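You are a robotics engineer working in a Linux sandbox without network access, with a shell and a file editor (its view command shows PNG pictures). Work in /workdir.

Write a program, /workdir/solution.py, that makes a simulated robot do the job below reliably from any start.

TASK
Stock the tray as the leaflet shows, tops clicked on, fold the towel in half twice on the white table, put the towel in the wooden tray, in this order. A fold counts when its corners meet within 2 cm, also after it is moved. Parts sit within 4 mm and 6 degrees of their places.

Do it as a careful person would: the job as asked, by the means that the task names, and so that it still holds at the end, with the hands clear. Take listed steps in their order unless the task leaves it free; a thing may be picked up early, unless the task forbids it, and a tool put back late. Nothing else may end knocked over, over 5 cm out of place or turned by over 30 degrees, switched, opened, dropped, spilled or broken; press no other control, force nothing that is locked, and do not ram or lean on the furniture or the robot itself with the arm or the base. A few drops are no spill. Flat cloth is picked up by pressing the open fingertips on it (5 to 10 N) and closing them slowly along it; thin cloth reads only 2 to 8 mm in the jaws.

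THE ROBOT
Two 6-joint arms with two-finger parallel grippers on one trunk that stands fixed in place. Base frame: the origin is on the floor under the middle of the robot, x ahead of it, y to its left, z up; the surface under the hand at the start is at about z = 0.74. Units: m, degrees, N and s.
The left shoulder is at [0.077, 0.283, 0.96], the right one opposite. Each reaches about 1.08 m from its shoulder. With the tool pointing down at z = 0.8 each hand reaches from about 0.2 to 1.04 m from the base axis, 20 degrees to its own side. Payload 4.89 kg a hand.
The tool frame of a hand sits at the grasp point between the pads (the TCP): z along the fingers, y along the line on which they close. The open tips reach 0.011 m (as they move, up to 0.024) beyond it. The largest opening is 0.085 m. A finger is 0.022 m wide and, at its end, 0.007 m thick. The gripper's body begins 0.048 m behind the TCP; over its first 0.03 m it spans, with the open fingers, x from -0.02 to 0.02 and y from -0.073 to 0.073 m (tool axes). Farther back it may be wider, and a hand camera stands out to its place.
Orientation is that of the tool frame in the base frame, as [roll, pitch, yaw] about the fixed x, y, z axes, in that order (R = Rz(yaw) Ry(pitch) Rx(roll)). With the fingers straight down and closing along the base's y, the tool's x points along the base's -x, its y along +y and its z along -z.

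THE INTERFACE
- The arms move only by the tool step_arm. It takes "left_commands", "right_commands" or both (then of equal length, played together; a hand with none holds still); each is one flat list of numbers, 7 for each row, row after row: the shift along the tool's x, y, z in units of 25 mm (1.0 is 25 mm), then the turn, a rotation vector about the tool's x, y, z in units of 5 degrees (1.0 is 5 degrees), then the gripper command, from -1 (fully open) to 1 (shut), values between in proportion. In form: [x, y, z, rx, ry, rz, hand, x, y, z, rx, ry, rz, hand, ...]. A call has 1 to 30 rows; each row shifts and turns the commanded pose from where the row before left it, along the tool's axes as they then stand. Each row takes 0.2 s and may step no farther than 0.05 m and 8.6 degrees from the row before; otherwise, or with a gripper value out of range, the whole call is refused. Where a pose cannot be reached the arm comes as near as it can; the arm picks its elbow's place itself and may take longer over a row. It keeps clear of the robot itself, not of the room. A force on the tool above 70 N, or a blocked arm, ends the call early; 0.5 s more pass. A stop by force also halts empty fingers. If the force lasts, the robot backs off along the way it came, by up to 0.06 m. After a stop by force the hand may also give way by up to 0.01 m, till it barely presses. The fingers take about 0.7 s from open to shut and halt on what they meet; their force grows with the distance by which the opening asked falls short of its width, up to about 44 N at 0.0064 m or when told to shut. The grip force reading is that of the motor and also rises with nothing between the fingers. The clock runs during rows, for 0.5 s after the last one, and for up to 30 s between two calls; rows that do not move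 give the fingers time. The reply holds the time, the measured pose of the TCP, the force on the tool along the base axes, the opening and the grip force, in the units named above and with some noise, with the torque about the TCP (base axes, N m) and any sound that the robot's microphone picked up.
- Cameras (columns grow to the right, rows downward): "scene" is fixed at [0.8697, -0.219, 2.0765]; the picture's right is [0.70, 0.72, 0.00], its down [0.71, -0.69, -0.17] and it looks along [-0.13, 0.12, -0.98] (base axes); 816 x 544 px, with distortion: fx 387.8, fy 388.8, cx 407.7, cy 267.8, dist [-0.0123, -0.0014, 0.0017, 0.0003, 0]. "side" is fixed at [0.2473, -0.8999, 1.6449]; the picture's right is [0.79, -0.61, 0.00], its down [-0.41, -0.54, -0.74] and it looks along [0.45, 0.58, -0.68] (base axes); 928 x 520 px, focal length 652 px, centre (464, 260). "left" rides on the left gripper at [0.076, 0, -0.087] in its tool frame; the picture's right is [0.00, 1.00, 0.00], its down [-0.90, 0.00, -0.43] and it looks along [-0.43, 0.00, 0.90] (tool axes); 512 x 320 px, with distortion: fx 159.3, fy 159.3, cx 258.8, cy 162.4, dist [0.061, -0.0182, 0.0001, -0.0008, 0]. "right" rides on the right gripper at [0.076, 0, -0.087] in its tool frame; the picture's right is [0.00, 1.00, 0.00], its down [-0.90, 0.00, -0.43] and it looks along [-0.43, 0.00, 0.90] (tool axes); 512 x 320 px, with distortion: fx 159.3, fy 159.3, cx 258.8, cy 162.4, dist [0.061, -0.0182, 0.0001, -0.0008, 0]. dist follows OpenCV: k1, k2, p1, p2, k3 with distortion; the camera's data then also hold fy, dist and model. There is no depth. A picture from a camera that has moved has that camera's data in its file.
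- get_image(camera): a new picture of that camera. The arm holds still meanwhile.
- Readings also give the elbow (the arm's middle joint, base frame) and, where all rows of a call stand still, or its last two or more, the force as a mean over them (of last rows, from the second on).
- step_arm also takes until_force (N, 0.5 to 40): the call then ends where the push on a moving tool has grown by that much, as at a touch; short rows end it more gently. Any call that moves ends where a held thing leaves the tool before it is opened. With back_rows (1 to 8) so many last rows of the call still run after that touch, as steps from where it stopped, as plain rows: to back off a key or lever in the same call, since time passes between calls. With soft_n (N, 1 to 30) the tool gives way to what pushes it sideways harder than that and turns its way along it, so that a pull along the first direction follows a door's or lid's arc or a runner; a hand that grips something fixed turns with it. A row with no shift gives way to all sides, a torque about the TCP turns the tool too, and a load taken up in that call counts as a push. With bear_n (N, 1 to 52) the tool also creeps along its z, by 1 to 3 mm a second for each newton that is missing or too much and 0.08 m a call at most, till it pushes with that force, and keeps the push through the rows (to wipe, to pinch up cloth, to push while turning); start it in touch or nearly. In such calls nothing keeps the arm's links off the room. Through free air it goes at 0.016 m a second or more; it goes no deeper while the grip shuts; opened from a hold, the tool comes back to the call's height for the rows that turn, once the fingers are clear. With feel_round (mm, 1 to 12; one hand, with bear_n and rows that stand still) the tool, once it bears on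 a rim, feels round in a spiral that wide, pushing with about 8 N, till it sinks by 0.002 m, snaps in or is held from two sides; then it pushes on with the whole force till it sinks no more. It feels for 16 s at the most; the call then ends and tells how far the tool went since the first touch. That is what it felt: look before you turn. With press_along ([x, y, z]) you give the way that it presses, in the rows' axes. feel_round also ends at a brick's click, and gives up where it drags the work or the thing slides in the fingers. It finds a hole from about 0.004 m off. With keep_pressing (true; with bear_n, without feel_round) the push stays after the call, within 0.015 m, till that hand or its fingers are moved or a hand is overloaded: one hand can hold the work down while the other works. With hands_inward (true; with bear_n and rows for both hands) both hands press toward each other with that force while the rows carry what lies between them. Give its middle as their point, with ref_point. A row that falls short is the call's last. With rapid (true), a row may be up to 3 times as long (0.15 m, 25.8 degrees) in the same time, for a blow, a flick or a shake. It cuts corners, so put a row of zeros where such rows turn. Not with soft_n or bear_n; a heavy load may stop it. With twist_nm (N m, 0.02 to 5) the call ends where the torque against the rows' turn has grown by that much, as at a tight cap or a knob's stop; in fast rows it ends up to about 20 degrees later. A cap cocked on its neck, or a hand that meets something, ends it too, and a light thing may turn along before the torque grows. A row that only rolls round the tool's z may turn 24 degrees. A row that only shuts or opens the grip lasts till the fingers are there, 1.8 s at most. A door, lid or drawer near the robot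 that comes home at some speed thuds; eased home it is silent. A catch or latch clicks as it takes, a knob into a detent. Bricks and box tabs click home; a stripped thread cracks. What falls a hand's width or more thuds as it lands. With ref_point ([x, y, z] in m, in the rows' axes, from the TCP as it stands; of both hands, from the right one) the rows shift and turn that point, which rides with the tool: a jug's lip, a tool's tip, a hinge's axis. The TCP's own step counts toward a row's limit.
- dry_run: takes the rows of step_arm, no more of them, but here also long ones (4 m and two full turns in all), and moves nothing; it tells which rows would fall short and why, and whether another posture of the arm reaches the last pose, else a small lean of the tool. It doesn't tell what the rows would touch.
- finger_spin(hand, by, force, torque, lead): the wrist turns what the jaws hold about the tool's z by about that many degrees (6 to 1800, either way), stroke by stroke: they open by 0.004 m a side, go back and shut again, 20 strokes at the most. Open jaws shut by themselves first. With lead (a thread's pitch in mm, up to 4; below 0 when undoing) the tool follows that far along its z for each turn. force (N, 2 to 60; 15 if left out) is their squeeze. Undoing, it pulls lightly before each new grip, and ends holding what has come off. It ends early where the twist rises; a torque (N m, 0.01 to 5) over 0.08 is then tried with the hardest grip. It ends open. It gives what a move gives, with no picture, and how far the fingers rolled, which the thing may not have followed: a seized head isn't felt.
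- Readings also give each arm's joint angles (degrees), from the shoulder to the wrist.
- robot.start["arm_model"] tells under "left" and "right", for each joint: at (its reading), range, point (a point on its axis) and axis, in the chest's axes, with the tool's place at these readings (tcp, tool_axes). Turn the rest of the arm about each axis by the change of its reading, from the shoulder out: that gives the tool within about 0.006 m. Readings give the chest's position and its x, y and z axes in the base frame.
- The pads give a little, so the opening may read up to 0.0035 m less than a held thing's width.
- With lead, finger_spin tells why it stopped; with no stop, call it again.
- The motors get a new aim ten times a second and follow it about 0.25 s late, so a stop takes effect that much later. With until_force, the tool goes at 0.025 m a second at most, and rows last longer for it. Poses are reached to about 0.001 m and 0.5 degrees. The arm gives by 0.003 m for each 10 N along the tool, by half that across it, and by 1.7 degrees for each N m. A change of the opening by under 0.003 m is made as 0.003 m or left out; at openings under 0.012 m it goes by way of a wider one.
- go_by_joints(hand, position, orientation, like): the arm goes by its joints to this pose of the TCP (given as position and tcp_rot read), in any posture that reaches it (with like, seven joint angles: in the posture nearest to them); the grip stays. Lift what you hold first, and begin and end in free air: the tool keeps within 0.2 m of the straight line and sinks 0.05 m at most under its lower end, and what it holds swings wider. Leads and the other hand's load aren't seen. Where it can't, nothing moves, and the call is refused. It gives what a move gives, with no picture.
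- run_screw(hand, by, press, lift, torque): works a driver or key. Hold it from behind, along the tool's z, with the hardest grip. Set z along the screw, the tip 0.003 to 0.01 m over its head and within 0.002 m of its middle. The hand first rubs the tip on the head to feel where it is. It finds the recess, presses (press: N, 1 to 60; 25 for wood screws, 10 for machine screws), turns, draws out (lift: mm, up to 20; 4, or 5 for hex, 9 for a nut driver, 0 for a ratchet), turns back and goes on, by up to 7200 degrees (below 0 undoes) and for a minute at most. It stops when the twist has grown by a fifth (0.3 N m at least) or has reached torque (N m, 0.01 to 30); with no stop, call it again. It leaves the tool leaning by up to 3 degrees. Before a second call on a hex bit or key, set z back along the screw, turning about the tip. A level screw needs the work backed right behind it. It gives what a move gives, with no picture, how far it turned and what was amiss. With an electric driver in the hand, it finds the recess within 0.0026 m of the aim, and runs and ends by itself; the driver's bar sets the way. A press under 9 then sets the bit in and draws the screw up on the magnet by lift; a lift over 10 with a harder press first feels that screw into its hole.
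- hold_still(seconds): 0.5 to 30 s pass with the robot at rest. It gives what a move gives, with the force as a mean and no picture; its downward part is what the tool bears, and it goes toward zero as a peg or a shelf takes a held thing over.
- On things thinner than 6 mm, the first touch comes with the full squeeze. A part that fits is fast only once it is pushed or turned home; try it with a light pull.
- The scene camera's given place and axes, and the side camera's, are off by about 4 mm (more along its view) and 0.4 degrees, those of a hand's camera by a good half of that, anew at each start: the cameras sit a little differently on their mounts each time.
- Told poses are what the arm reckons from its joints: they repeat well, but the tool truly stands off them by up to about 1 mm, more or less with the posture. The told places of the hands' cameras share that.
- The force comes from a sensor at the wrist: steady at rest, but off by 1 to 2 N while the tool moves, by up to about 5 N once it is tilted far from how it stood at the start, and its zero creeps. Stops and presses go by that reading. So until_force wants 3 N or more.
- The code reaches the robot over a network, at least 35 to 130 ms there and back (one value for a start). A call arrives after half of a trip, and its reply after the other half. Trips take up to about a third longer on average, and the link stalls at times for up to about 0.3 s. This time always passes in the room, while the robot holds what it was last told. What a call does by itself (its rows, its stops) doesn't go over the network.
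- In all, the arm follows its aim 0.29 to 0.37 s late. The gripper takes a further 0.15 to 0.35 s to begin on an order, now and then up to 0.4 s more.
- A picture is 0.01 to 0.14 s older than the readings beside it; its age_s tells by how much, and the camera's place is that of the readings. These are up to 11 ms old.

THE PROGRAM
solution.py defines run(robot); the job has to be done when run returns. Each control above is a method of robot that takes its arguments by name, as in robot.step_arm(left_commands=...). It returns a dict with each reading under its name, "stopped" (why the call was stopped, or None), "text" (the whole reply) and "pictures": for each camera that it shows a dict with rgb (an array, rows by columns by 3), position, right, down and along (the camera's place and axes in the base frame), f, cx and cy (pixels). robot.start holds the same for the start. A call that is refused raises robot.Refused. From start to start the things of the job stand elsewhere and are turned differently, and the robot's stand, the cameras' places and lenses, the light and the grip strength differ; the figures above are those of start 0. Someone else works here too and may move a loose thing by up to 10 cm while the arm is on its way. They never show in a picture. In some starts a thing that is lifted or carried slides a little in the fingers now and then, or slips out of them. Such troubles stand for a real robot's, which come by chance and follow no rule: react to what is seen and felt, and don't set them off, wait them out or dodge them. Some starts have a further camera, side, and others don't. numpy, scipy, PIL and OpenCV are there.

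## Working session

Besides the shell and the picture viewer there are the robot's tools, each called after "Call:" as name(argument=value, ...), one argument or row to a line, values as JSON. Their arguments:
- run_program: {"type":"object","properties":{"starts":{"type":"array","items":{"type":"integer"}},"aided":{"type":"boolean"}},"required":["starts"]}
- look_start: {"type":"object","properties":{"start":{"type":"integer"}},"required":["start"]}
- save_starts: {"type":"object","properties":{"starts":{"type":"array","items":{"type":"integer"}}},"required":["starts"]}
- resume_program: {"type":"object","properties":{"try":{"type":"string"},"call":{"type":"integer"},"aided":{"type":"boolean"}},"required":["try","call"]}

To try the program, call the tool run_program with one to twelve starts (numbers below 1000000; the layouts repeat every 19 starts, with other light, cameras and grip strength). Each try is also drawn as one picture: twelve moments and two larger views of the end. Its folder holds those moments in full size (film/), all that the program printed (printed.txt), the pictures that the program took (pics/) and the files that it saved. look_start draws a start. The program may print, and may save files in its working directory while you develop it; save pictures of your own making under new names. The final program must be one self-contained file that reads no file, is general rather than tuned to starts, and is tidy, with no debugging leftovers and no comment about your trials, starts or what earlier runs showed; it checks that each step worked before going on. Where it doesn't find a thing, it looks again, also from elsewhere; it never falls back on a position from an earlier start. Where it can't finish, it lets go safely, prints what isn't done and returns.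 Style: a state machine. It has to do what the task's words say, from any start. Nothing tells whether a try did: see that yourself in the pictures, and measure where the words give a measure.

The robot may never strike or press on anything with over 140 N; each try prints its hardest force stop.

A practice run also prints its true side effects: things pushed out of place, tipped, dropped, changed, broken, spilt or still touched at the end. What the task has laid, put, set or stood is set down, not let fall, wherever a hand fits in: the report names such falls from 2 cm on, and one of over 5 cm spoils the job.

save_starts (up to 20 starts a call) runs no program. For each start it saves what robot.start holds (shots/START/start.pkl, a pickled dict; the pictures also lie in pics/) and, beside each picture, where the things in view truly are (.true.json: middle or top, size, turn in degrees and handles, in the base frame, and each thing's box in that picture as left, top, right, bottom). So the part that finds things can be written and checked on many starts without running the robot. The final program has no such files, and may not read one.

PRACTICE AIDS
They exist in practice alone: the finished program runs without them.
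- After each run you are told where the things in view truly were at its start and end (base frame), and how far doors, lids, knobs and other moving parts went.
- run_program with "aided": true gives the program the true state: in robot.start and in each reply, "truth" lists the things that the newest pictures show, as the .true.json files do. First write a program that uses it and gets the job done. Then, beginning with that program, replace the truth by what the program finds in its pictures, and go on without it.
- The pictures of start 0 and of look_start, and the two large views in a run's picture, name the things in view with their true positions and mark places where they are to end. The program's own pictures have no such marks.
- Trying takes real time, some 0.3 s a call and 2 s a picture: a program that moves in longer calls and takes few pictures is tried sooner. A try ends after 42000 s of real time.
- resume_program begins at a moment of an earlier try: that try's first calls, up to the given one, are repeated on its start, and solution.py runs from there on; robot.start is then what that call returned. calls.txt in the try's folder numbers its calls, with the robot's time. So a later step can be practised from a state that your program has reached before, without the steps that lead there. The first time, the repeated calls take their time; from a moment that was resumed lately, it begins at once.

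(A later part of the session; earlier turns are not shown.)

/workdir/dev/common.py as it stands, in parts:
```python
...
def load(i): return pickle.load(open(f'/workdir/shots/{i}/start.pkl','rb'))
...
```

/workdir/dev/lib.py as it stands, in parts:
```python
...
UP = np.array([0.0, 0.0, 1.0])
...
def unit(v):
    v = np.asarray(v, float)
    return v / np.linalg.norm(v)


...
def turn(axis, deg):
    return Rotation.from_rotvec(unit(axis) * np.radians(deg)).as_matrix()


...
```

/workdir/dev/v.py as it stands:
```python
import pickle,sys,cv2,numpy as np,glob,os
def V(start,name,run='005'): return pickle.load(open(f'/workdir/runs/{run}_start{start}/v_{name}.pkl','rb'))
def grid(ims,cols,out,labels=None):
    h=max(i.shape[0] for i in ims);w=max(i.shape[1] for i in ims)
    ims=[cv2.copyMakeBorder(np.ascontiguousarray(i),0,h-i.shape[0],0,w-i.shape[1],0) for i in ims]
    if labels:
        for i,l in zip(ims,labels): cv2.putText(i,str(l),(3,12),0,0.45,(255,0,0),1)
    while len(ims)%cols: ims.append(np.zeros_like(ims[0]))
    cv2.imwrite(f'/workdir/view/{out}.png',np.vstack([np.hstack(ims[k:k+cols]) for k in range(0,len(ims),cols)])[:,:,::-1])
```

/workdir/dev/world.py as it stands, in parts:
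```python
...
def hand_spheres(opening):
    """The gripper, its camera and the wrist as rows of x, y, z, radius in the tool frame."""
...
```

View /workdir/view/a.png

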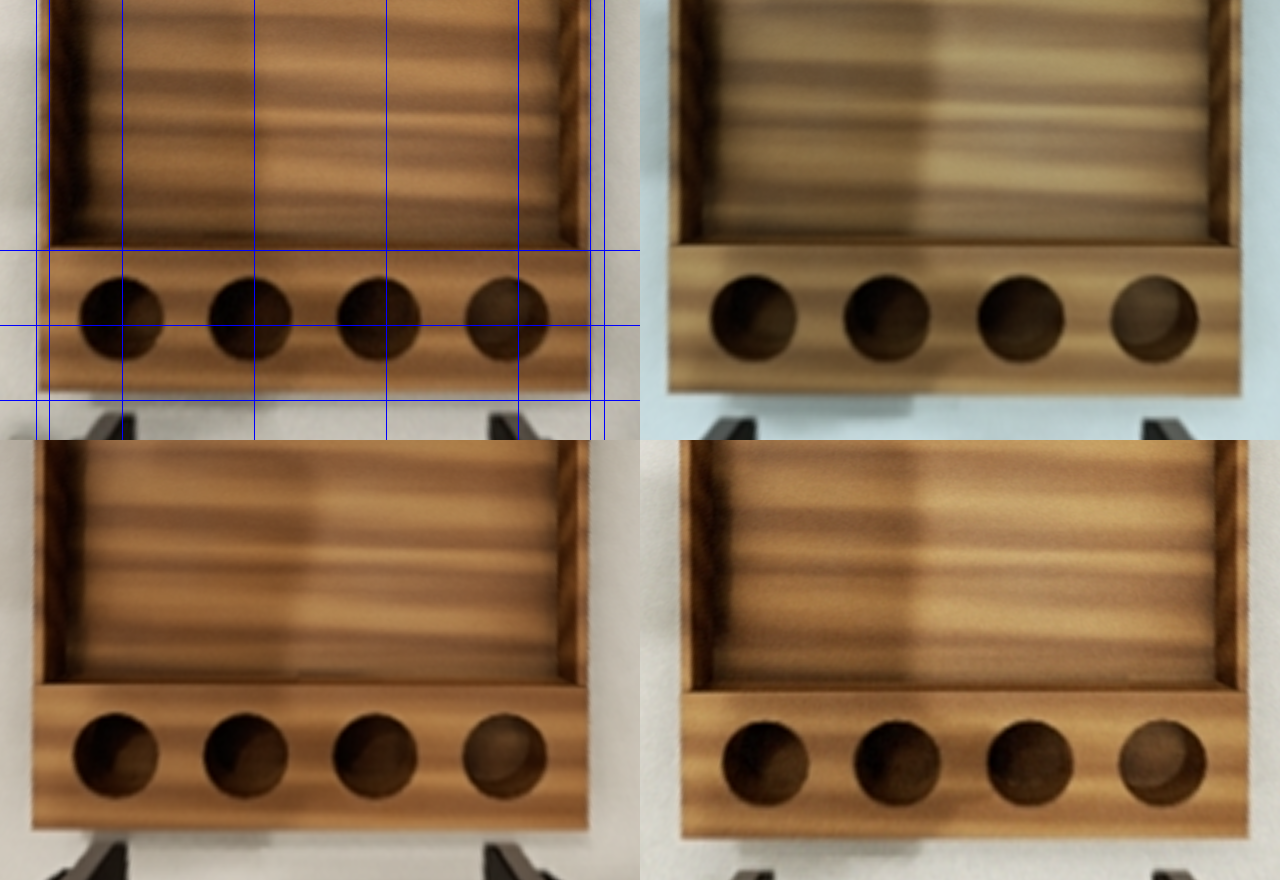

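```bash
cd /workdir/dev; cat > see.py <<'E'
from lib import *
import cv2, copy
from scipy.optimize import least_squares


class View:
    """A picture with its camera. mount: shift (m) and turn (rad) of the camera in its own axes."""

    def __init__(self, picture, mount=np.zeros(6)):
        self.rgb = picture["rgb"].astype(np.float32)
        self.told = np.array(picture["position"]), np.array([picture[k] for k in ("right", "down", "along")])
        self.focal = np.array([picture["f"], picture.get("fy", picture["f"])])
        self.middle = np.array([picture["cx"], picture["cy"]])
        self.dist = np.array(picture.get("dist", np.zeros(5)), float)
        self.size = np.array(self.rgb.shape[1::-1])
        self.free = np.ones(self.rgb.shape[:2], np.float32)
        self.remount(mount)

    def remount(self, mount):
        position, axes = self.told
        self.position = position + mount[:3] @ axes
        self.axes = Rotation.from_rotvec(mount[3:]).as_matrix() @ axes

    def project(self, points):
        c = (points - self.position) @ self.axes.T
        x, y = (np.clip(c[..., k] / np.maximum(c[..., 2], 1e-3), -2, 2) for k in (0, 1))
        k1, k2, p1, p2, k3 = self.dist
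        r2 = np.minimum(x * x + y * y, 4.0)
        bulge = 1 + r2 * (k1 + r2 * (k2 + r2 * k3))
        bent = (x * bulge + 2 * p1 * x * y + p2 * (r2 + 2 * x * x), y * bulge + 2 * p2 * x * y + p1 * (r2 + 2 * y * y))
        return np.stack(bent, -1) * self.focal + self.middle

    def rays(self, pixels):
        flat = ((np.reshape(pixels, (-1, 1, 2)) - self.middle) / self.focal).astype(float)
        xy = cv2.undistortPoints(flat, np.eye(3), self.dist)[:, 0]
        return (np.c_[xy, np.ones(len(xy))] @ self.axes).reshape(*np.shape(pixels)[:-1], 3)

    def onto(self, pixels, z):
        d = self.rays(pixels)
        return self.position + d * ((z - self.position[2]) / d[..., 2:])

    def hide(self, centres, radii):
        """Marks what these spheres cover as unseen."""
        depth = (centres - self.position) @ self.axes[2]
        for c, r, d in zip(centres, radii, depth):
            if d > r:
                side = unit(np.cross(c - self.position, self.axes[0] + 0.37 * self.axes[1]))
                rim = ring(c, r * 1.05, 14, c - self.position)
                cv2.fillConvexPoly(self.free, np.round(self.project(rim)).astype(np.int32), 0.0)


def sample(image, pixels):
    """Bilinear samples of an image at pixels (..., 2); zero outside."""
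    flat = np.reshape(pixels, (-1, 2)).astype(np.float32)
    padded = np.resize(flat, (-(-len(flat) // 512), 512, 2))
    values = cv2.remap(image, padded, None, cv2.INTER_LINEAR)
    return values.reshape(-1, *image.shape[2:])[:len(flat)].reshape(np.shape(pixels)[:-1] + image.shape[2:])


def frame(axis):
    """A rotation whose z is the given axis."""
    z = unit(axis)
    x = unit(np.cross([0, 1, 0] if abs(z[1]) < 0.9 else [1, 0, 0], z))
    return np.c_[x, np.cross(z, x), z]


def ring(centre, radius, count, axis=UP):
    a = np.linspace(0, 2 * np.pi, count, endpoint=False)
    return centre + radius * np.c_[np.cos(a), np.sin(a), 0 * a] @ frame(axis).T


def normals_of(view, points, tangents):
    pixels = view.project(points)
    t = view.project(points + 1e-4 * tangents) - pixels
    t /= np.linalg.norm(t, axis=-1, keepdims=True) + 1e-12
    return pixels, t[..., ::-1] * [1, -1]


def nearest_edges(view, pixels, normals, reach):
    """Where, along each normal, the clearest edge lies, and how much it is to be trusted."""
    steps = np.arange(-reach - 1, reach + 1.01, 0.5)
    line = pixels[:, None] + normals[:, None] * steps[:, None]
    values = sample(view.rgb, line)
    values = (values[:, :-2] + 2 * values[:, 1:-1] + values[:, 2:]) / 4
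    slope = np.linalg.norm(values[:, 2:] - values[:, :-2], axis=-1)
    offsets = steps[2:-2]
    k = np.clip(np.argmax(slope * np.exp(-0.5 * (offsets / reach) ** 2), axis=1), 1, len(offsets) - 2)
    a, b, c = (slope[np.arange(len(k)), k + j] for j in (-1, 0, 1))
    peak = offsets[k] + 0.5 * np.clip(0.5 * (c - a) / np.maximum(2 * b - a - c, 1e-3), -1, 1)
    trust = b / (b + 15) * (sample(view.free, line).min(axis=1) > 0.99)
    return pixels + normals * peak[:, None], trust


def fit_outline(views, outline, start, spread, reaches=(4, 2.5, 2), mounted=False):
    """Fits parameters so that outline(parameters, view) -> (points, tangents) lies on edges.

    With mounted, the last six parameters are the camera's mount. Returns them and the share of edge found."""
    x = np.array(start, float)

    def placed(x, view):
        if mounted:
            view.remount(x[-6:])
        return outline(x, view)

    for reach in reaches:
        marks = []
        for view in views:
            points, tangents, seen = placed(x, view)
            pixels, normals = normals_of(view, points, tangents)
            targets, trust = nearest_edges(view, pixels, normals, reach)
            marks.append((view, targets, normals, trust * seen))

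        def misses(u):
            found = [t * ((v.project(placed(start + u * spread, v)[0]) - q) * n).sum(1) for v, q, n, t in marks]
            return np.concatenate(found + [0.3 * u])

        result = least_squares(misses, (x - start) / spread, loss="cauchy", f_scale=0.15 * reach, max_nfev=8)
        x = start + result.x * spread
    trust = np.concatenate([m[3] for m in marks])
    near = np.abs(misses(result.x)[:len(trust)]) < 0.6 * trust
    return x, (near * trust).sum() / max(trust.sum(), 1e-6)
E
cat > t_cal.py <<'E'
from v import *
from see import *
from world import *
import time
def mk(d,opening=0.085,mount=np.zeros(6)):
    v=View(d,mount)
    if d.get('tcp') is not None:
        S=hand_spheres(opening)[:-3]; p,R=d['tcp']
        v.hide(S[:,:3]@R.T+p,S[:,3]+0.004)
    return v
def tray_outline(x,view):
    cx,cy,yaw,rw,grow,wx,sp=x[:7]
    R=turn(UP,np.degrees(yaw)); c=np.array([cx,cy,0])
    P=[];T=[]
    for k in (1.5,.5,-.5,-1.5):
        r=ring(np.zeros(3),1,24); P.append(r*rw+[wx,k*sp,0.766]); T.append(np.cross(UP,r))
    eye=(view.position-c)@R
    s=np.linspace(-0.13,0.13,20)[:,None]
    for n,h in (([1,0,0],.14),([-1,0,0],.14),([0,1,0],.142),([0,-1,0],.142)):
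        n=np.array(n,float);t=np.cross(UP,n)
        P.append(n*(h+grow)+t*s+UP*0.766); T.append(t+0*s)
    seen=np.ones(96+80)
    for i,(n,h) in enumerate((([1,0,0],.14),([-1,0,0],.14),([0,1,0],.142),([0,-1,0],.142))):
        if eye@n>h-0.01: seen[96+20*i:116+20*i]=0
    return np.vstack(P)@R.T+c,np.vstack(T)@R.T,seen
if __name__=='__main__':
  M={}
  for s in (1,2,3,4,7,9,11,12,15,18):
    ds=[V(s,f'cal{i}') for i in range(4)]
    t=[t for t in ds[0]['truth'] if t['name']=='wooden tray' and 'centre' in t][0]['centre']
    vs=[mk(d) for d in ds]
    t0=time.time()
    x,q=fit_outline(vs,tray_outline,np.r_[t[0],t[1],0,.0215,0,.1025,.066,np.zeros(6)],np.r_[.01,.01,.03,.001,.001,.002,.002,.003,.003,.006,.005,.005,.005],(7,5,3,2,2),True)
    print(s,np.round((x[:2]-t[:2])*1000,2),np.round(np.degrees(x[2]),2),np.round(x[3:7]*1000,2),np.round(x[7:10]*1000,2),np.round(np.degrees(x[10:]),2),round(q,3),round(time.time()-t0,2))
    M[s]=x[-6:]
  pickle.dump(M,open('mounts.pkl','wb'))
  ims=[]
  for v in vs:
    im=cv2.resize(v.rgb*(0.6+0.4*v.free[...,None]),None,fx=1.5,fy=1.5).astype(np.uint8)
    P,T,seen=tray_outline(x,v)
    for u in v.project(P[seen>0]): cv2.circle(im,tuple(np.round((u+.5)*1.5-.5).astype(int)),1,(0,255,0),-1)
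    ims.append(im)
  grid(ims,2,'a')
E
python t_cal.py
```

```text
1 [0.63 0.47] -0.1 [ 21.28  -1.7  100.96  65.43] [ 2.76  1.9  -2.99] [ 0.04 -0.1   0.02] 0.98 0.92
2 [ 1.6  -0.04] -0.14 [ 21.43  -0.93 101.44  65.8 ] [3.47 2.7  5.28] [0.17 0.13 0.06] 0.982 1.06
3 [0.33 0.24] -0.07 [ 21.76   0.34 102.28  66.37] [ 4.83  4.32 -3.44] [-0.05 -0.11  0.11] 0.984 0.85
4 [0.18 1.13] 0.18 [ 21.53  -0.89 101.55  65.75] [ 1.03 -0.45  1.64] [0.17 0.28 0.12] 0.983 0.8
7 [ 0.1  -0.86] 0.14 [ 21.49  -0.36 101.84  66.05] [-0.34  2.99  2.15] [ 0.29 -0.18  0.15] 0.965 0.78
9 [ 0.2  -0.05] -0.06 [ 2.1920e+01 -7.0000e-02  1.0198e+02  6.6120e+01] [-0.25  2.    2.56] [-0.39 -0.18  0.14] 0.989 0.75
11 [ 0.78 -0.3 ] -0.03 [ 21.66  -0.97 101.46  65.76] [ 2.65 -0.04  3.4 ] [-0.06 -0.03 -0.23] 0.989 0.81
12 [0.41 0.2 ] -0.21 [ 21.4   -2.06 100.77  65.16] [1.7  2.26 0.23] [ 0.14  0.17 -0.27] 0.974 0.93
15 [0.72 0.15] -0.08 [ 21.72  -0.11 101.76  66.23] [ 1.38  3.16 -0.77] [-0.06 -0.05  0.17] 0.972 0.97
18 [0.81 0.54] -0.01 [ 21.29  -0.99 101.39  65.77] [ 1.51  0.28 -3.43] [ 0.13  0.36 -0.08] 0.969 0.91
```

View /workdir/view/a.png

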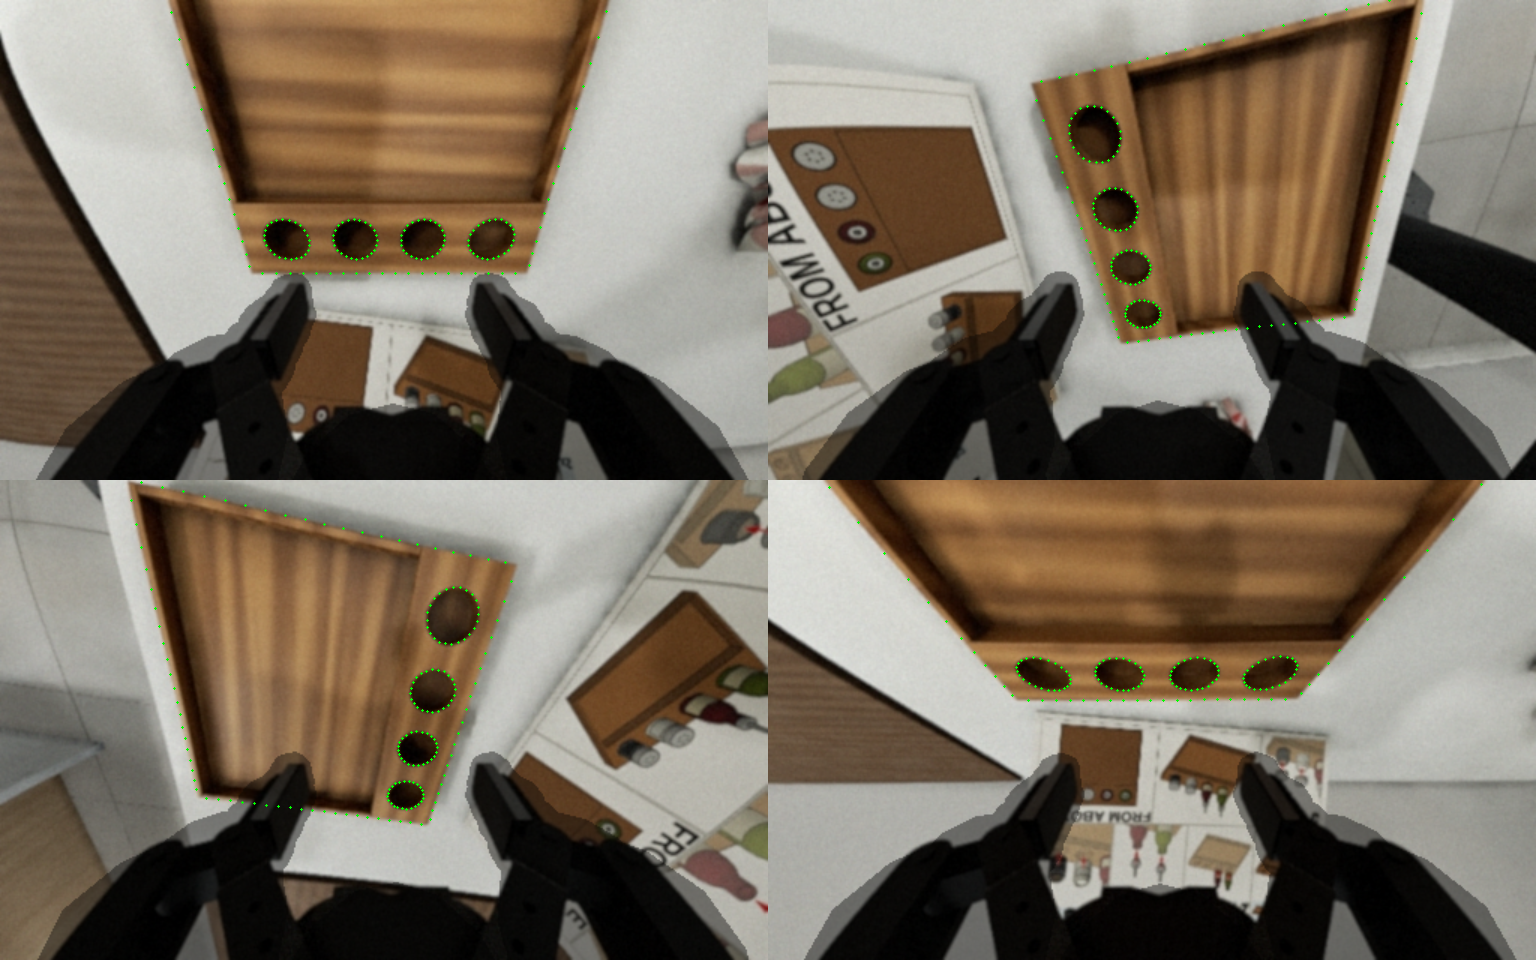

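```bash
cd /workdir/dev; cat > t_prof.py <<'E'
from t_cal import *
from common import rect
M={};ML={}
for s in (1,2,3,4,7,9,11,12,15,18):
    ds=[V(s,f'cal{i}') for i in range(4)]
    t=[t for t in ds[0]['truth'] if t['name']=='wooden tray' and 'centre' in t][0]['centre']
    vs=[mk(d) for d in ds]
    x,q=fit_outline(vs,tray_outline,np.r_[t[0],t[1],0,.0217,0,.102,.0661,np.zeros(6)],np.r_[.01,.01,.03,.001,.0002,.00001,.00001,.003,.003,.006,.005,.005,.005],(7,5,3,2,2),True)
    print(s,np.round((x[:2]-t[:2])*1000,2),np.round(np.degrees(x[2]),2),np.round(x[3:5]*1000,2),np.round(x[7:10]*1000,2),np.round(np.degrees(x[10:]),2),round(q,3))
    M[s]=x[-6:]
    ds=[V(s,n) for n in ('calleft','survey3','survey2','survey0')]
    vs=[mk(d) for d in ds]
    def both(x,view):
        P,T,seen=tray_outline(np.r_[t[0],t[1],0,.0217,0,.102,.0661],view)
        x0,y0=t[0]+.165,t[1]+.295
        s_=np.linspace(0,1,30)[:,None]
        a=np.array([x0-.34,y0-.2,.74]);b=np.array([x0-.34,y0+.57,.74]);c=np.array([x0-.32,y0+.59,.74]);e=np.array([x0+.3,y0+.59,.74])
        return np.vstack([P,a+(b-a)*s_,c+(e-c)*s_]),np.vstack([T,unit(b-a)+0*s_,unit(e-c)+0*s_]),np.r_[seen,np.ones(60)]
    x,q=fit_outline(vs,both,np.zeros(6),np.r_[.003,.003,.006,.005,.005,.005],(7,5,3,2,2),True)
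    print('     L',np.round(x[:3]*1000,2),np.round(np.degrees(x[3:]),2),round(q,3))
    ML[s]=x
pickle.dump((M,ML),open('mounts.pkl','wb'))
ims=[]
for s,n in ((15,'side_oil_0'),(9,'side_oil_0'),(3,'side_salt_2'),(7,'side_pepper_3')):
    d=V(s,n); v=View(d,ML[s]); t=[t for t in d['truth'] if t['name'].startswith(n.split('_')[1])][0]
    c=at(t['centre'],0.74); side=unit(np.cross(UP,c-v.position))
    a,b=np.meshgrid(np.arange(360)/6000-0.03,0.115-np.arange(780)/6000)
    im=sample(v.rgb,v.project(c+a[...,None]*side+b[...,None]*UP)).astype(np.uint8).copy()
    for z in range(0,111,10): cv2.line(im,(0,690-6*z),(359,690-6*z),(0,0,255),1); cv2.putText(im,str(z),(0,688-6*z),0,.4,(0,0,255))
    for r in (-21,-17,-11,11,17,21): cv2.line(im,(180+6*r,0),(180+6*r,779),(255,0,0),1)
    ims.append(im); print(v.position-c)
grid(ims,4,'a')
E
python t_prof.py
```

```text
1 [-0.14  0.51] -0.12 [21.47 -0.37] [ 2.78  2.58 -5.18] [-0.05 -0.1   0.02] 0.979
     L [4.85 4.91 4.9 ] [ 0.39  0.38 -0.06] 0.794
2 [ 1.19 -0.02] -0.14 [21.53 -0.29] [3.48 3.07 4.25] [0.11 0.13 0.06] 0.98
     L [2.77 1.8  3.15] [ 0.26  0.7  -0.06] 0.642
3 [0.55 0.24] -0.07 [21.7  -0.08] [ 4.83  4.21 -2.69] [-0.05 -0.1   0.11] 0.987
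     L [ 6.12 -0.26  7.53] [ 0.7   0.68 -0.38] 0.734
4 [-0.17  1.13] 0.19 [21.63 -0.25] [ 1.02 -0.21  0.58] [0.15 0.27 0.12] 0.985
     L [-7.79  2.43  1.32] [ 0.12 -0.58 -0.57] 0.61
7 [-0.   -0.85] 0.14 [21.51 -0.22] [-0.36  3.09  1.93] [ 0.28 -0.18  0.15] 0.964
     L [4.89 0.98 3.52] [0.43 0.19 0.02] 0.809
9 [ 0.19 -0.05] -0.07 [21.92 -0.08] [-0.25  2.02  2.59] [-0.39 -0.18  0.14] 0.991
     L [4.83 1.03 3.66] [0.31 0.38 0.04] 0.79
11 [ 0.39 -0.3 ] -0.03 [21.77 -0.3 ] [2.66 0.25 2.32] [-0.1  -0.03 -0.23] 0.99
     L [3.87 0.53 0.96] [ 0.36  0.43 -0.09] 0.803
12 [-0.52  0.23] -0.21 [21.61 -0.82] [ 1.59  3.06 -1.77] [ 0.01  0.14 -0.26] 0.975
     L [-7.09  5.5   5.53] [ 0.41 -0.3  -0.35] 0.569
15 [0.56 0.15] -0.08 [21.72 -0.15] [ 1.26  3.35 -0.63] [-0.1  -0.07  0.17] 0.976
     L [2.52 1.98 6.09] [ 0.54  0.21 -0.47] 0.515
18 [0.36 0.52] -0.0 [21.39 -0.34] [ 1.46  0.61 -4.54] [ 0.09  0.34 -0.07] 0.963
     L [ 5.02 -0.82  4.88] [0.37 0.78 0.19] 0.817
[-0.10909847 -0.00066902  0.13480136]
[-0.1112033  -0.002147    0.13407999]
[-0.10533481  0.02479277  0.0907555 ]
[-0.11103908  0.01224544  0.0924431 ]
```

View /workdir/view/a.png

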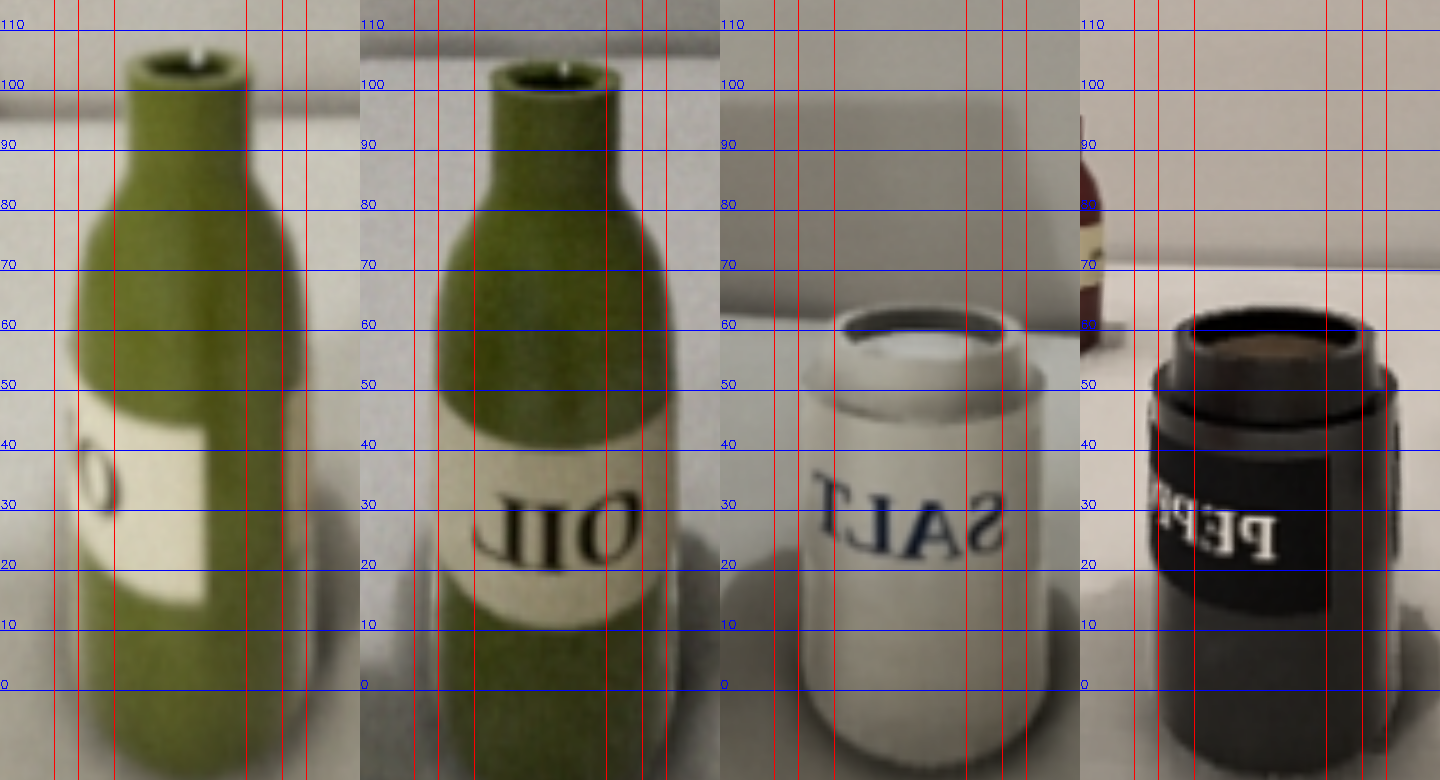

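```bash
cd /workdir/dev; cat > parts.py <<'E'
from see import *


class Shape:
    """A turned part: its profile and the circles seen on it, as (height, radius) in mm."""

    def __init__(self, profile, circles):
        self.z, self.r = np.array(profile, float).T / 1000
        self.circles = np.array(circles, float) / 1000
        self.height, self.radius = self.z[-1], self.r.max()

    def outline(self, foot, axis, view):
        """Points and tangents of the edges, and which of them the part does not hide itself."""
        F = frame(axis)
        eye = (view.position - foot) @ F
        points, tangents, real = [], [], []
        for z, r in self.circles:
            rim = ring(np.zeros(3), 1.0, 8 + int(r * 1000))
            points.append(rim * r + UP * z)
            tangents.append(np.cross(UP, rim))
            real.append(np.ones(len(rim), bool))
        for z0, z1, r0, r1 in zip(self.z, self.z[1:], self.r, self.r[1:]):
            if z1 - z0 > 0.004:
                count = int((z1 - z0) / 0.004) + 1
                z = z0 + (z1 - z0) * (np.arange(count) + 0.5) / count
                slope = (r1 - r0) / (z1 - z0)
                r = r0 + slope * (z - z0)
                cosine = (r - slope * (z - eye[2])) / (np.hypot(*eye[:2]) + 1e-9)
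                for side in (-1, 1):
                    a = np.arctan2(eye[1], eye[0]) + side * np.arccos(np.clip(cosine, -1, 1))
                    points.append(np.c_[r * np.cos(a), r * np.sin(a), z])
                    tangents.append(np.c_[slope * np.cos(a), slope * np.sin(a), np.ones(count)])
                    real.append(np.abs(cosine) < 1)
        points, tangents = np.vstack(points), np.vstack(tangents)
        sight = (eye - points) / np.linalg.norm(eye - points, axis=1, keepdims=True)
        way = points[:, None] + sight[:, None] * np.arange(0.002, 0.06, 0.002)[:, None]
        inside = np.hypot(way[..., 0], way[..., 1]) < np.interp(way[..., 2], self.z, self.r, 0, 0) - 0.0004
        return foot + points @ F.T, tangents @ F.T, np.concatenate(real) & ~inside.any(axis=1)


CRUET = Shape([(0, 20), (62, 20), (73, 18), (85, 10.5), (102, 10.5)], [(102, 10.5), (102, 7.2)])
SHAKER = Shape([(0, 20), (51, 20), (51.1, 16.5), (60, 16.5)], [(51, 20), (60, 16.5), (60, 14), (0, 20)])
TOP = Shape([(0, 21), (12, 21), (17, 14.5)], [(0, 21), (17, 14.5)])
POURER = Shape([(0, 6.3), (11, 6.3), (11.1, 11.5), (18, 11.5), (18.1, 4), (52, 2.2)], [(0, 6.3), (11, 11.5), (18, 11.5)])


def edge_field(rgb, blur=0.7, floor=3.0):
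    """Direction of the edges as a doubled angle, with a length that rises from 0 to 1 with their strength."""
    smooth = cv2.GaussianBlur(rgb, (0, 0), blur)
    gx, gy = (cv2.Sobel(smooth, cv2.CV_32F, *d, scale=1 / 8) for d in ((1, 0), (0, 1)))
    xx, yy, xy = (gx * gx).mean(2), (gy * gy).mean(2), (gx * gy).mean(2)
    return np.dstack([xx - yy, 2 * xy]) / (xx + yy + floor ** 2)[..., None]


def agreement(view, field, outline, shifts):
    """How well the outline, moved by each shift, runs along the picture's edges (-1 to 1)."""
    points, tangents, seen = outline
    _, n = normals_of(view, points[seen], tangents[seen])
    pixels = view.project(points[seen] + shifts[:, None])
    free = sample(view.free, pixels)
    score = (sample(field, pixels) * np.c_[n[:, 0] ** 2 - n[:, 1] ** 2, 2 * n[:, 0] * n[:, 1]]).sum(-1)
    return (score * free).sum(1) / np.maximum(free.sum(1), 0.7 * seen.sum())


def square(reach, step):
    a = np.arange(-reach, reach + step / 2, step)
    return np.stack(np.meshgrid(a, a, [0.0]), -1).reshape(-1, 3)
E
cat > t_near.py <<'E'
from t_cal import *
from parts import *
SH={'oil':CRUET,'vinegar':CRUET,'salt':SHAKER,'pepper':SHAKER,'shaker':TOP}
ims=[];lab=[]
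for s in (1,2,3,4,7,9,11,12,15,18):
  out=[]
  for f in sorted(glob.glob(f'../runs/005_start{s}/v_near*')):
    nm=f.split('_')[-2]
    if nm=='pourer': continue
    d=pickle.load(open(f,'rb')); v=mk(d)
    T=[t for t in d['truth'] if t['name'].startswith(nm)]
    t=min(T,key=lambda t:np.linalg.norm(np.array(t['centre'][:2])-d['tcp'][0][:2]))
    c=at(t['centre'],0.74); sh=SH[nm]
    G=square(0.03,0.001); sc=agreement(v,edge_field(v.rgb),sh.outline(c,UP,v),G)
    k=sc.argmax(); second=sc[np.linalg.norm(G-G[k],axis=1)>0.007].max()
    x,q=fit_outline([v],lambda x,v:sh.outline(at(x,0.74),UP,v),(c+G[k])[:2],np.full(2,0.005),(2,2))
    out.append(f"{nm[:3]} {(x-c[:2])[0]*1000:.1f},{(x-c[:2])[1]*1000:.1f} s{sc[k]:.2f}/{second:.2f}")
    if len(ims)<40 and s in(1,2,7,11,12,15,18):
        u=v.project(c+UP*sh.height*0.6); S=40
        im=cv2.resize(cv2.getRectSubPix(d['rgb'],(2*S,2*S),tuple(map(float,u))),(192,192),interpolation=cv2.INTER_CUBIC)
        P,_,seen=sh.outline(at(x,0.74),UP,v)
        for w in (v.project(P[seen])-u)*2.4+95.5: cv2.circle(im,tuple(np.round(w).astype(int)),1,(255,0,255),-1)
        ims.append(im);lab.append(f'{s} {sc[k]:.2f}')
  print(s,' | '.join(out))
grid(ims,8,'a',lab)
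E
python t_near.py
```

```text
1 oil -4.0,-4.8 s0.75/0.41 | pep -4.4,-4.4 s0.69/0.53 | sal -5.4,-4.3 s0.70/0.57 | sha -6.2,-3.7 s0.69/0.47 | sha -5.6,-3.3 s0.79/0.43 | vin -3.8,-3.7 s0.70/0.43
2 oil -1.6,1.9 s0.78/0.45 | pep 0.3,2.2 s0.72/0.53 | sal -0.8,1.6 s0.62/0.46 | sha -1.1,3.0 s0.73/0.46 | sha -0.4,2.0 s0.73/0.46 | vin -1.3,1.8 s0.67/0.38
3 oil -0.3,-1.0 s0.81/0.33 | pep -0.4,-2.7 s0.66/0.52 | sal -4.7,-0.1 s0.72/0.63 | sha -0.8,-1.6 s0.76/0.41 | sha -0.6,-1.1 s0.72/0.44 | vin -1.8,-1.3 s0.74/0.36
4 oil 4.6,-2.2 s0.82/0.48 | pep 4.1,-2.7 s0.74/0.57 | sal 4.0,-4.0 s0.66/0.47 | sha 4.2,-3.3 s0.69/0.39 | sha 5.0,-1.9 s0.63/0.48 | vin 4.1,-1.5 s0.76/0.39
7 oil -2.0,-3.2 s0.75/0.42 | pep -2.6,-2.1 s0.64/0.56 | sal -7.8,0.5 s0.53/0.41 | sha -2.4,-2.5 s0.73/0.48 | sha -1.1,-2.4 s0.74/0.47
9 oil -2.2,-1.6 s0.77/0.44 | pep -1.3,-2.1 s0.64/0.58 | sal 0.1,-0.2 s0.70/0.60 | sha -1.1,-1.8 s0.69/0.46 | sha -1.1,-1.4 s0.60/0.45 | vin -1.3,-2.8 s0.80/0.47
11 oil -2.4,-0.2 s0.77/0.43 | pep -1.0,-2.0 s0.73/0.51 | sal -2.3,-1.2 s0.65/0.48 | sha -1.6,-0.7 s0.70/0.47 | sha -2.2,0.2 s0.72/0.44 | vin -2.3,-0.3 s0.82/0.46
12 oil -1.8,-1.0 s0.84/0.39 | pep -0.4,-1.7 s0.64/0.55 | sal -1.7,-0.4 s0.63/0.48 | sha -1.1,-1.2 s0.67/0.48 | sha -0.9,-1.2 s0.63/0.45 | vin -0.6,-0.9 s0.75/0.45
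15 oil -2.1,-0.9 s0.72/0.40 | pep -1.5,-1.3 s0.68/0.57 | sal -2.9,-0.3 s0.64/0.45 | sha -1.5,-0.5 s0.61/0.46 | sha 0.1,2.6 s0.66/0.44 | vin -0.7,-0.7 s0.69/0.39
18 oil -0.2,-0.4 s0.79/0.43 | pep 0.3,-1.0 s0.66/0.49 | sal -0.7,0.7 s0.71/0.54 | sha 0.1,-0.8 s0.77/0.47 | sha 0.7,-0.7 s0.78/0.49 | vin -0.6,-1.0 s0.74/0.46
```

View /workdir/view/a.png

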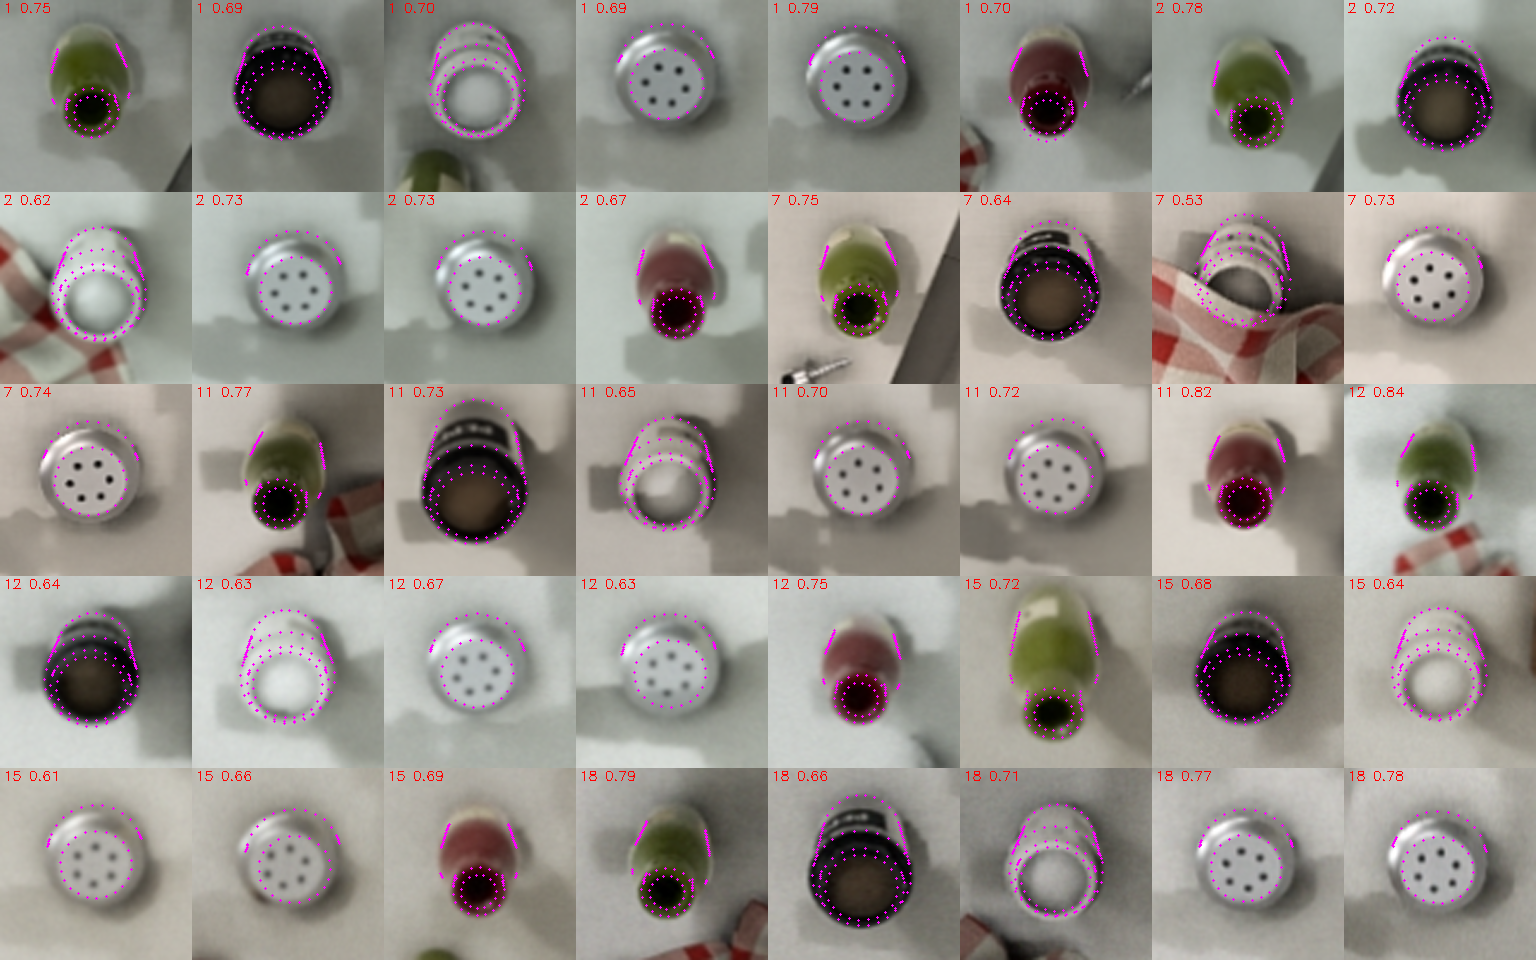

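```bash
cd /workdir/dev; cat > t_l.py <<'E'
from t_cal import *
ims=[]
for s in (4,15):
    ds=[V(s,n) for n in ('calleft','survey3','survey2','survey0')]
    t=[t for t in V(s,'cal0')['truth'] if t['name']=='wooden tray' and 'centre' in t][0]['centre']
    vs=[mk(d) for d in ds]
    def both(x,view):
        P,T,seen=tray_outline(np.r_[t[0],t[1],0,.0217,0,.102,.0661],view)
        x0,y0=t[0]+.165,t[1]+.295
        s_=np.linspace(0,1,30)[:,None]
        a=np.array([x0-.34,y0-.2,.74]);b=np.array([x0-.34,y0+.57,.74]);c=np.array([x0-.32,y0+.59,.74]);e=np.array([x0+.3,y0+.59,.74])
        return np.vstack([P,a+(b-a)*s_,c+(e-c)*s_]),np.vstack([T,unit(b-a)+0*s_,unit(e-c)+0*s_]),np.r_[seen,np.ones(60)]
    x,q=fit_outline(vs,both,np.zeros(6),np.r_[.003,.003,.006,.005,.005,.005],(7,5,3,2,2),True)
    for v in vs[:2]:
        im=cv2.resize(v.rgb*(0.6+0.4*v.free[...,None]),None,fx=1.5,fy=1.5).astype(np.uint8)
        P,T,seen=both(x,v)
        for u in v.project(P[seen>0]): cv2.circle(im,tuple(np.round((u+.5)*1.5-.5).astype(int)),1,(0,255,0),-1)
        ims.append(im)
    print(ds[0]['f'],ds[0]['dist'],V(s,'cal0')['f'],V(s,'cal0')['dist'])
grid(ims,2,'a')
E
python t_l.py
```

```text
159.3 [ 0.061  -0.0182  0.0001 -0.0008  0.    ] 159.3 [ 0.061  -0.0182  0.0001 -0.0008  0.    ]
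159.3 [ 0.061  -0.0182  0.0001 -0.0008  0.    ] 159.3 [ 0.061  -0.0182  0.0001 -0.0008  0.    ]
```

View /workdir/view/a.png

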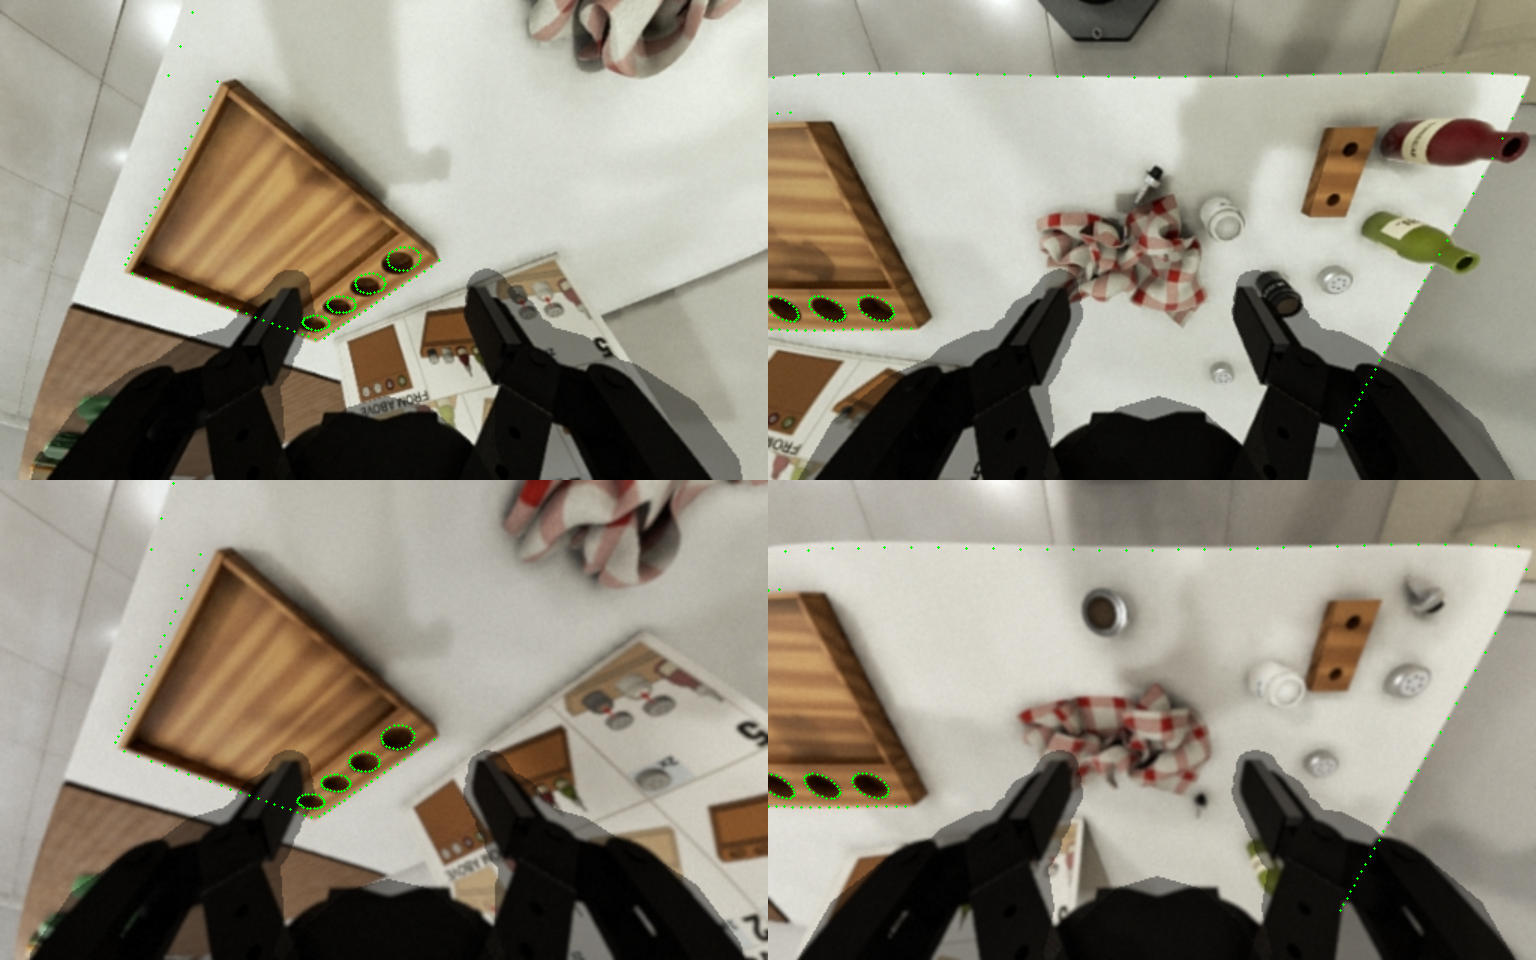

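```bash
cd /workdir/dev; cat > t_l.py <<'E'
from t_cal import *
M,ML=pickle.load(open('mounts.pkl','rb'))
ims=[]
for s,n in ((18,'calleft'),(18,'survey3'),(18,'cal1'),(18,'cal2')):
    t=[t for t in V(s,'cal0')['truth'] if t['name']=='wooden tray' and 'centre' in t][0]['centre']
    v=mk(V(s,n),mount=M[s] if n[-1] in '12' and 'cal' in n else np.zeros(6))
    def both(x,view):
        P,T,seen=tray_outline(np.r_[t[0],t[1],0,.0217,0,.102,.0661],view)
        x0,y0=t[0]+.165,t[1]+.295
        s_=np.linspace(0,1,60)[:,None]
        a=np.array([x0-.34,y0-.59,.74]);b=np.array([x0-.34,y0+.57,.74]);c=np.array([x0-.32,y0+.59,.74]);e=np.array([x0+.3,y0+.59,.74])
        return np.vstack([P,a+(b-a)*s_,c+(e-c)*s_])
    im=cv2.resize(v.rgb,None,fx=1.5,fy=1.5).astype(np.uint8)
    for u in v.project(both(0,v)): cv2.circle(im,tuple(np.round((u+.5)*1.5-.5).astype(int)),1,(0,255,0),-1)
    ims.append(im)
grid(ims,2,'a')
E
python t_l.py
```

```text
(no output)
```

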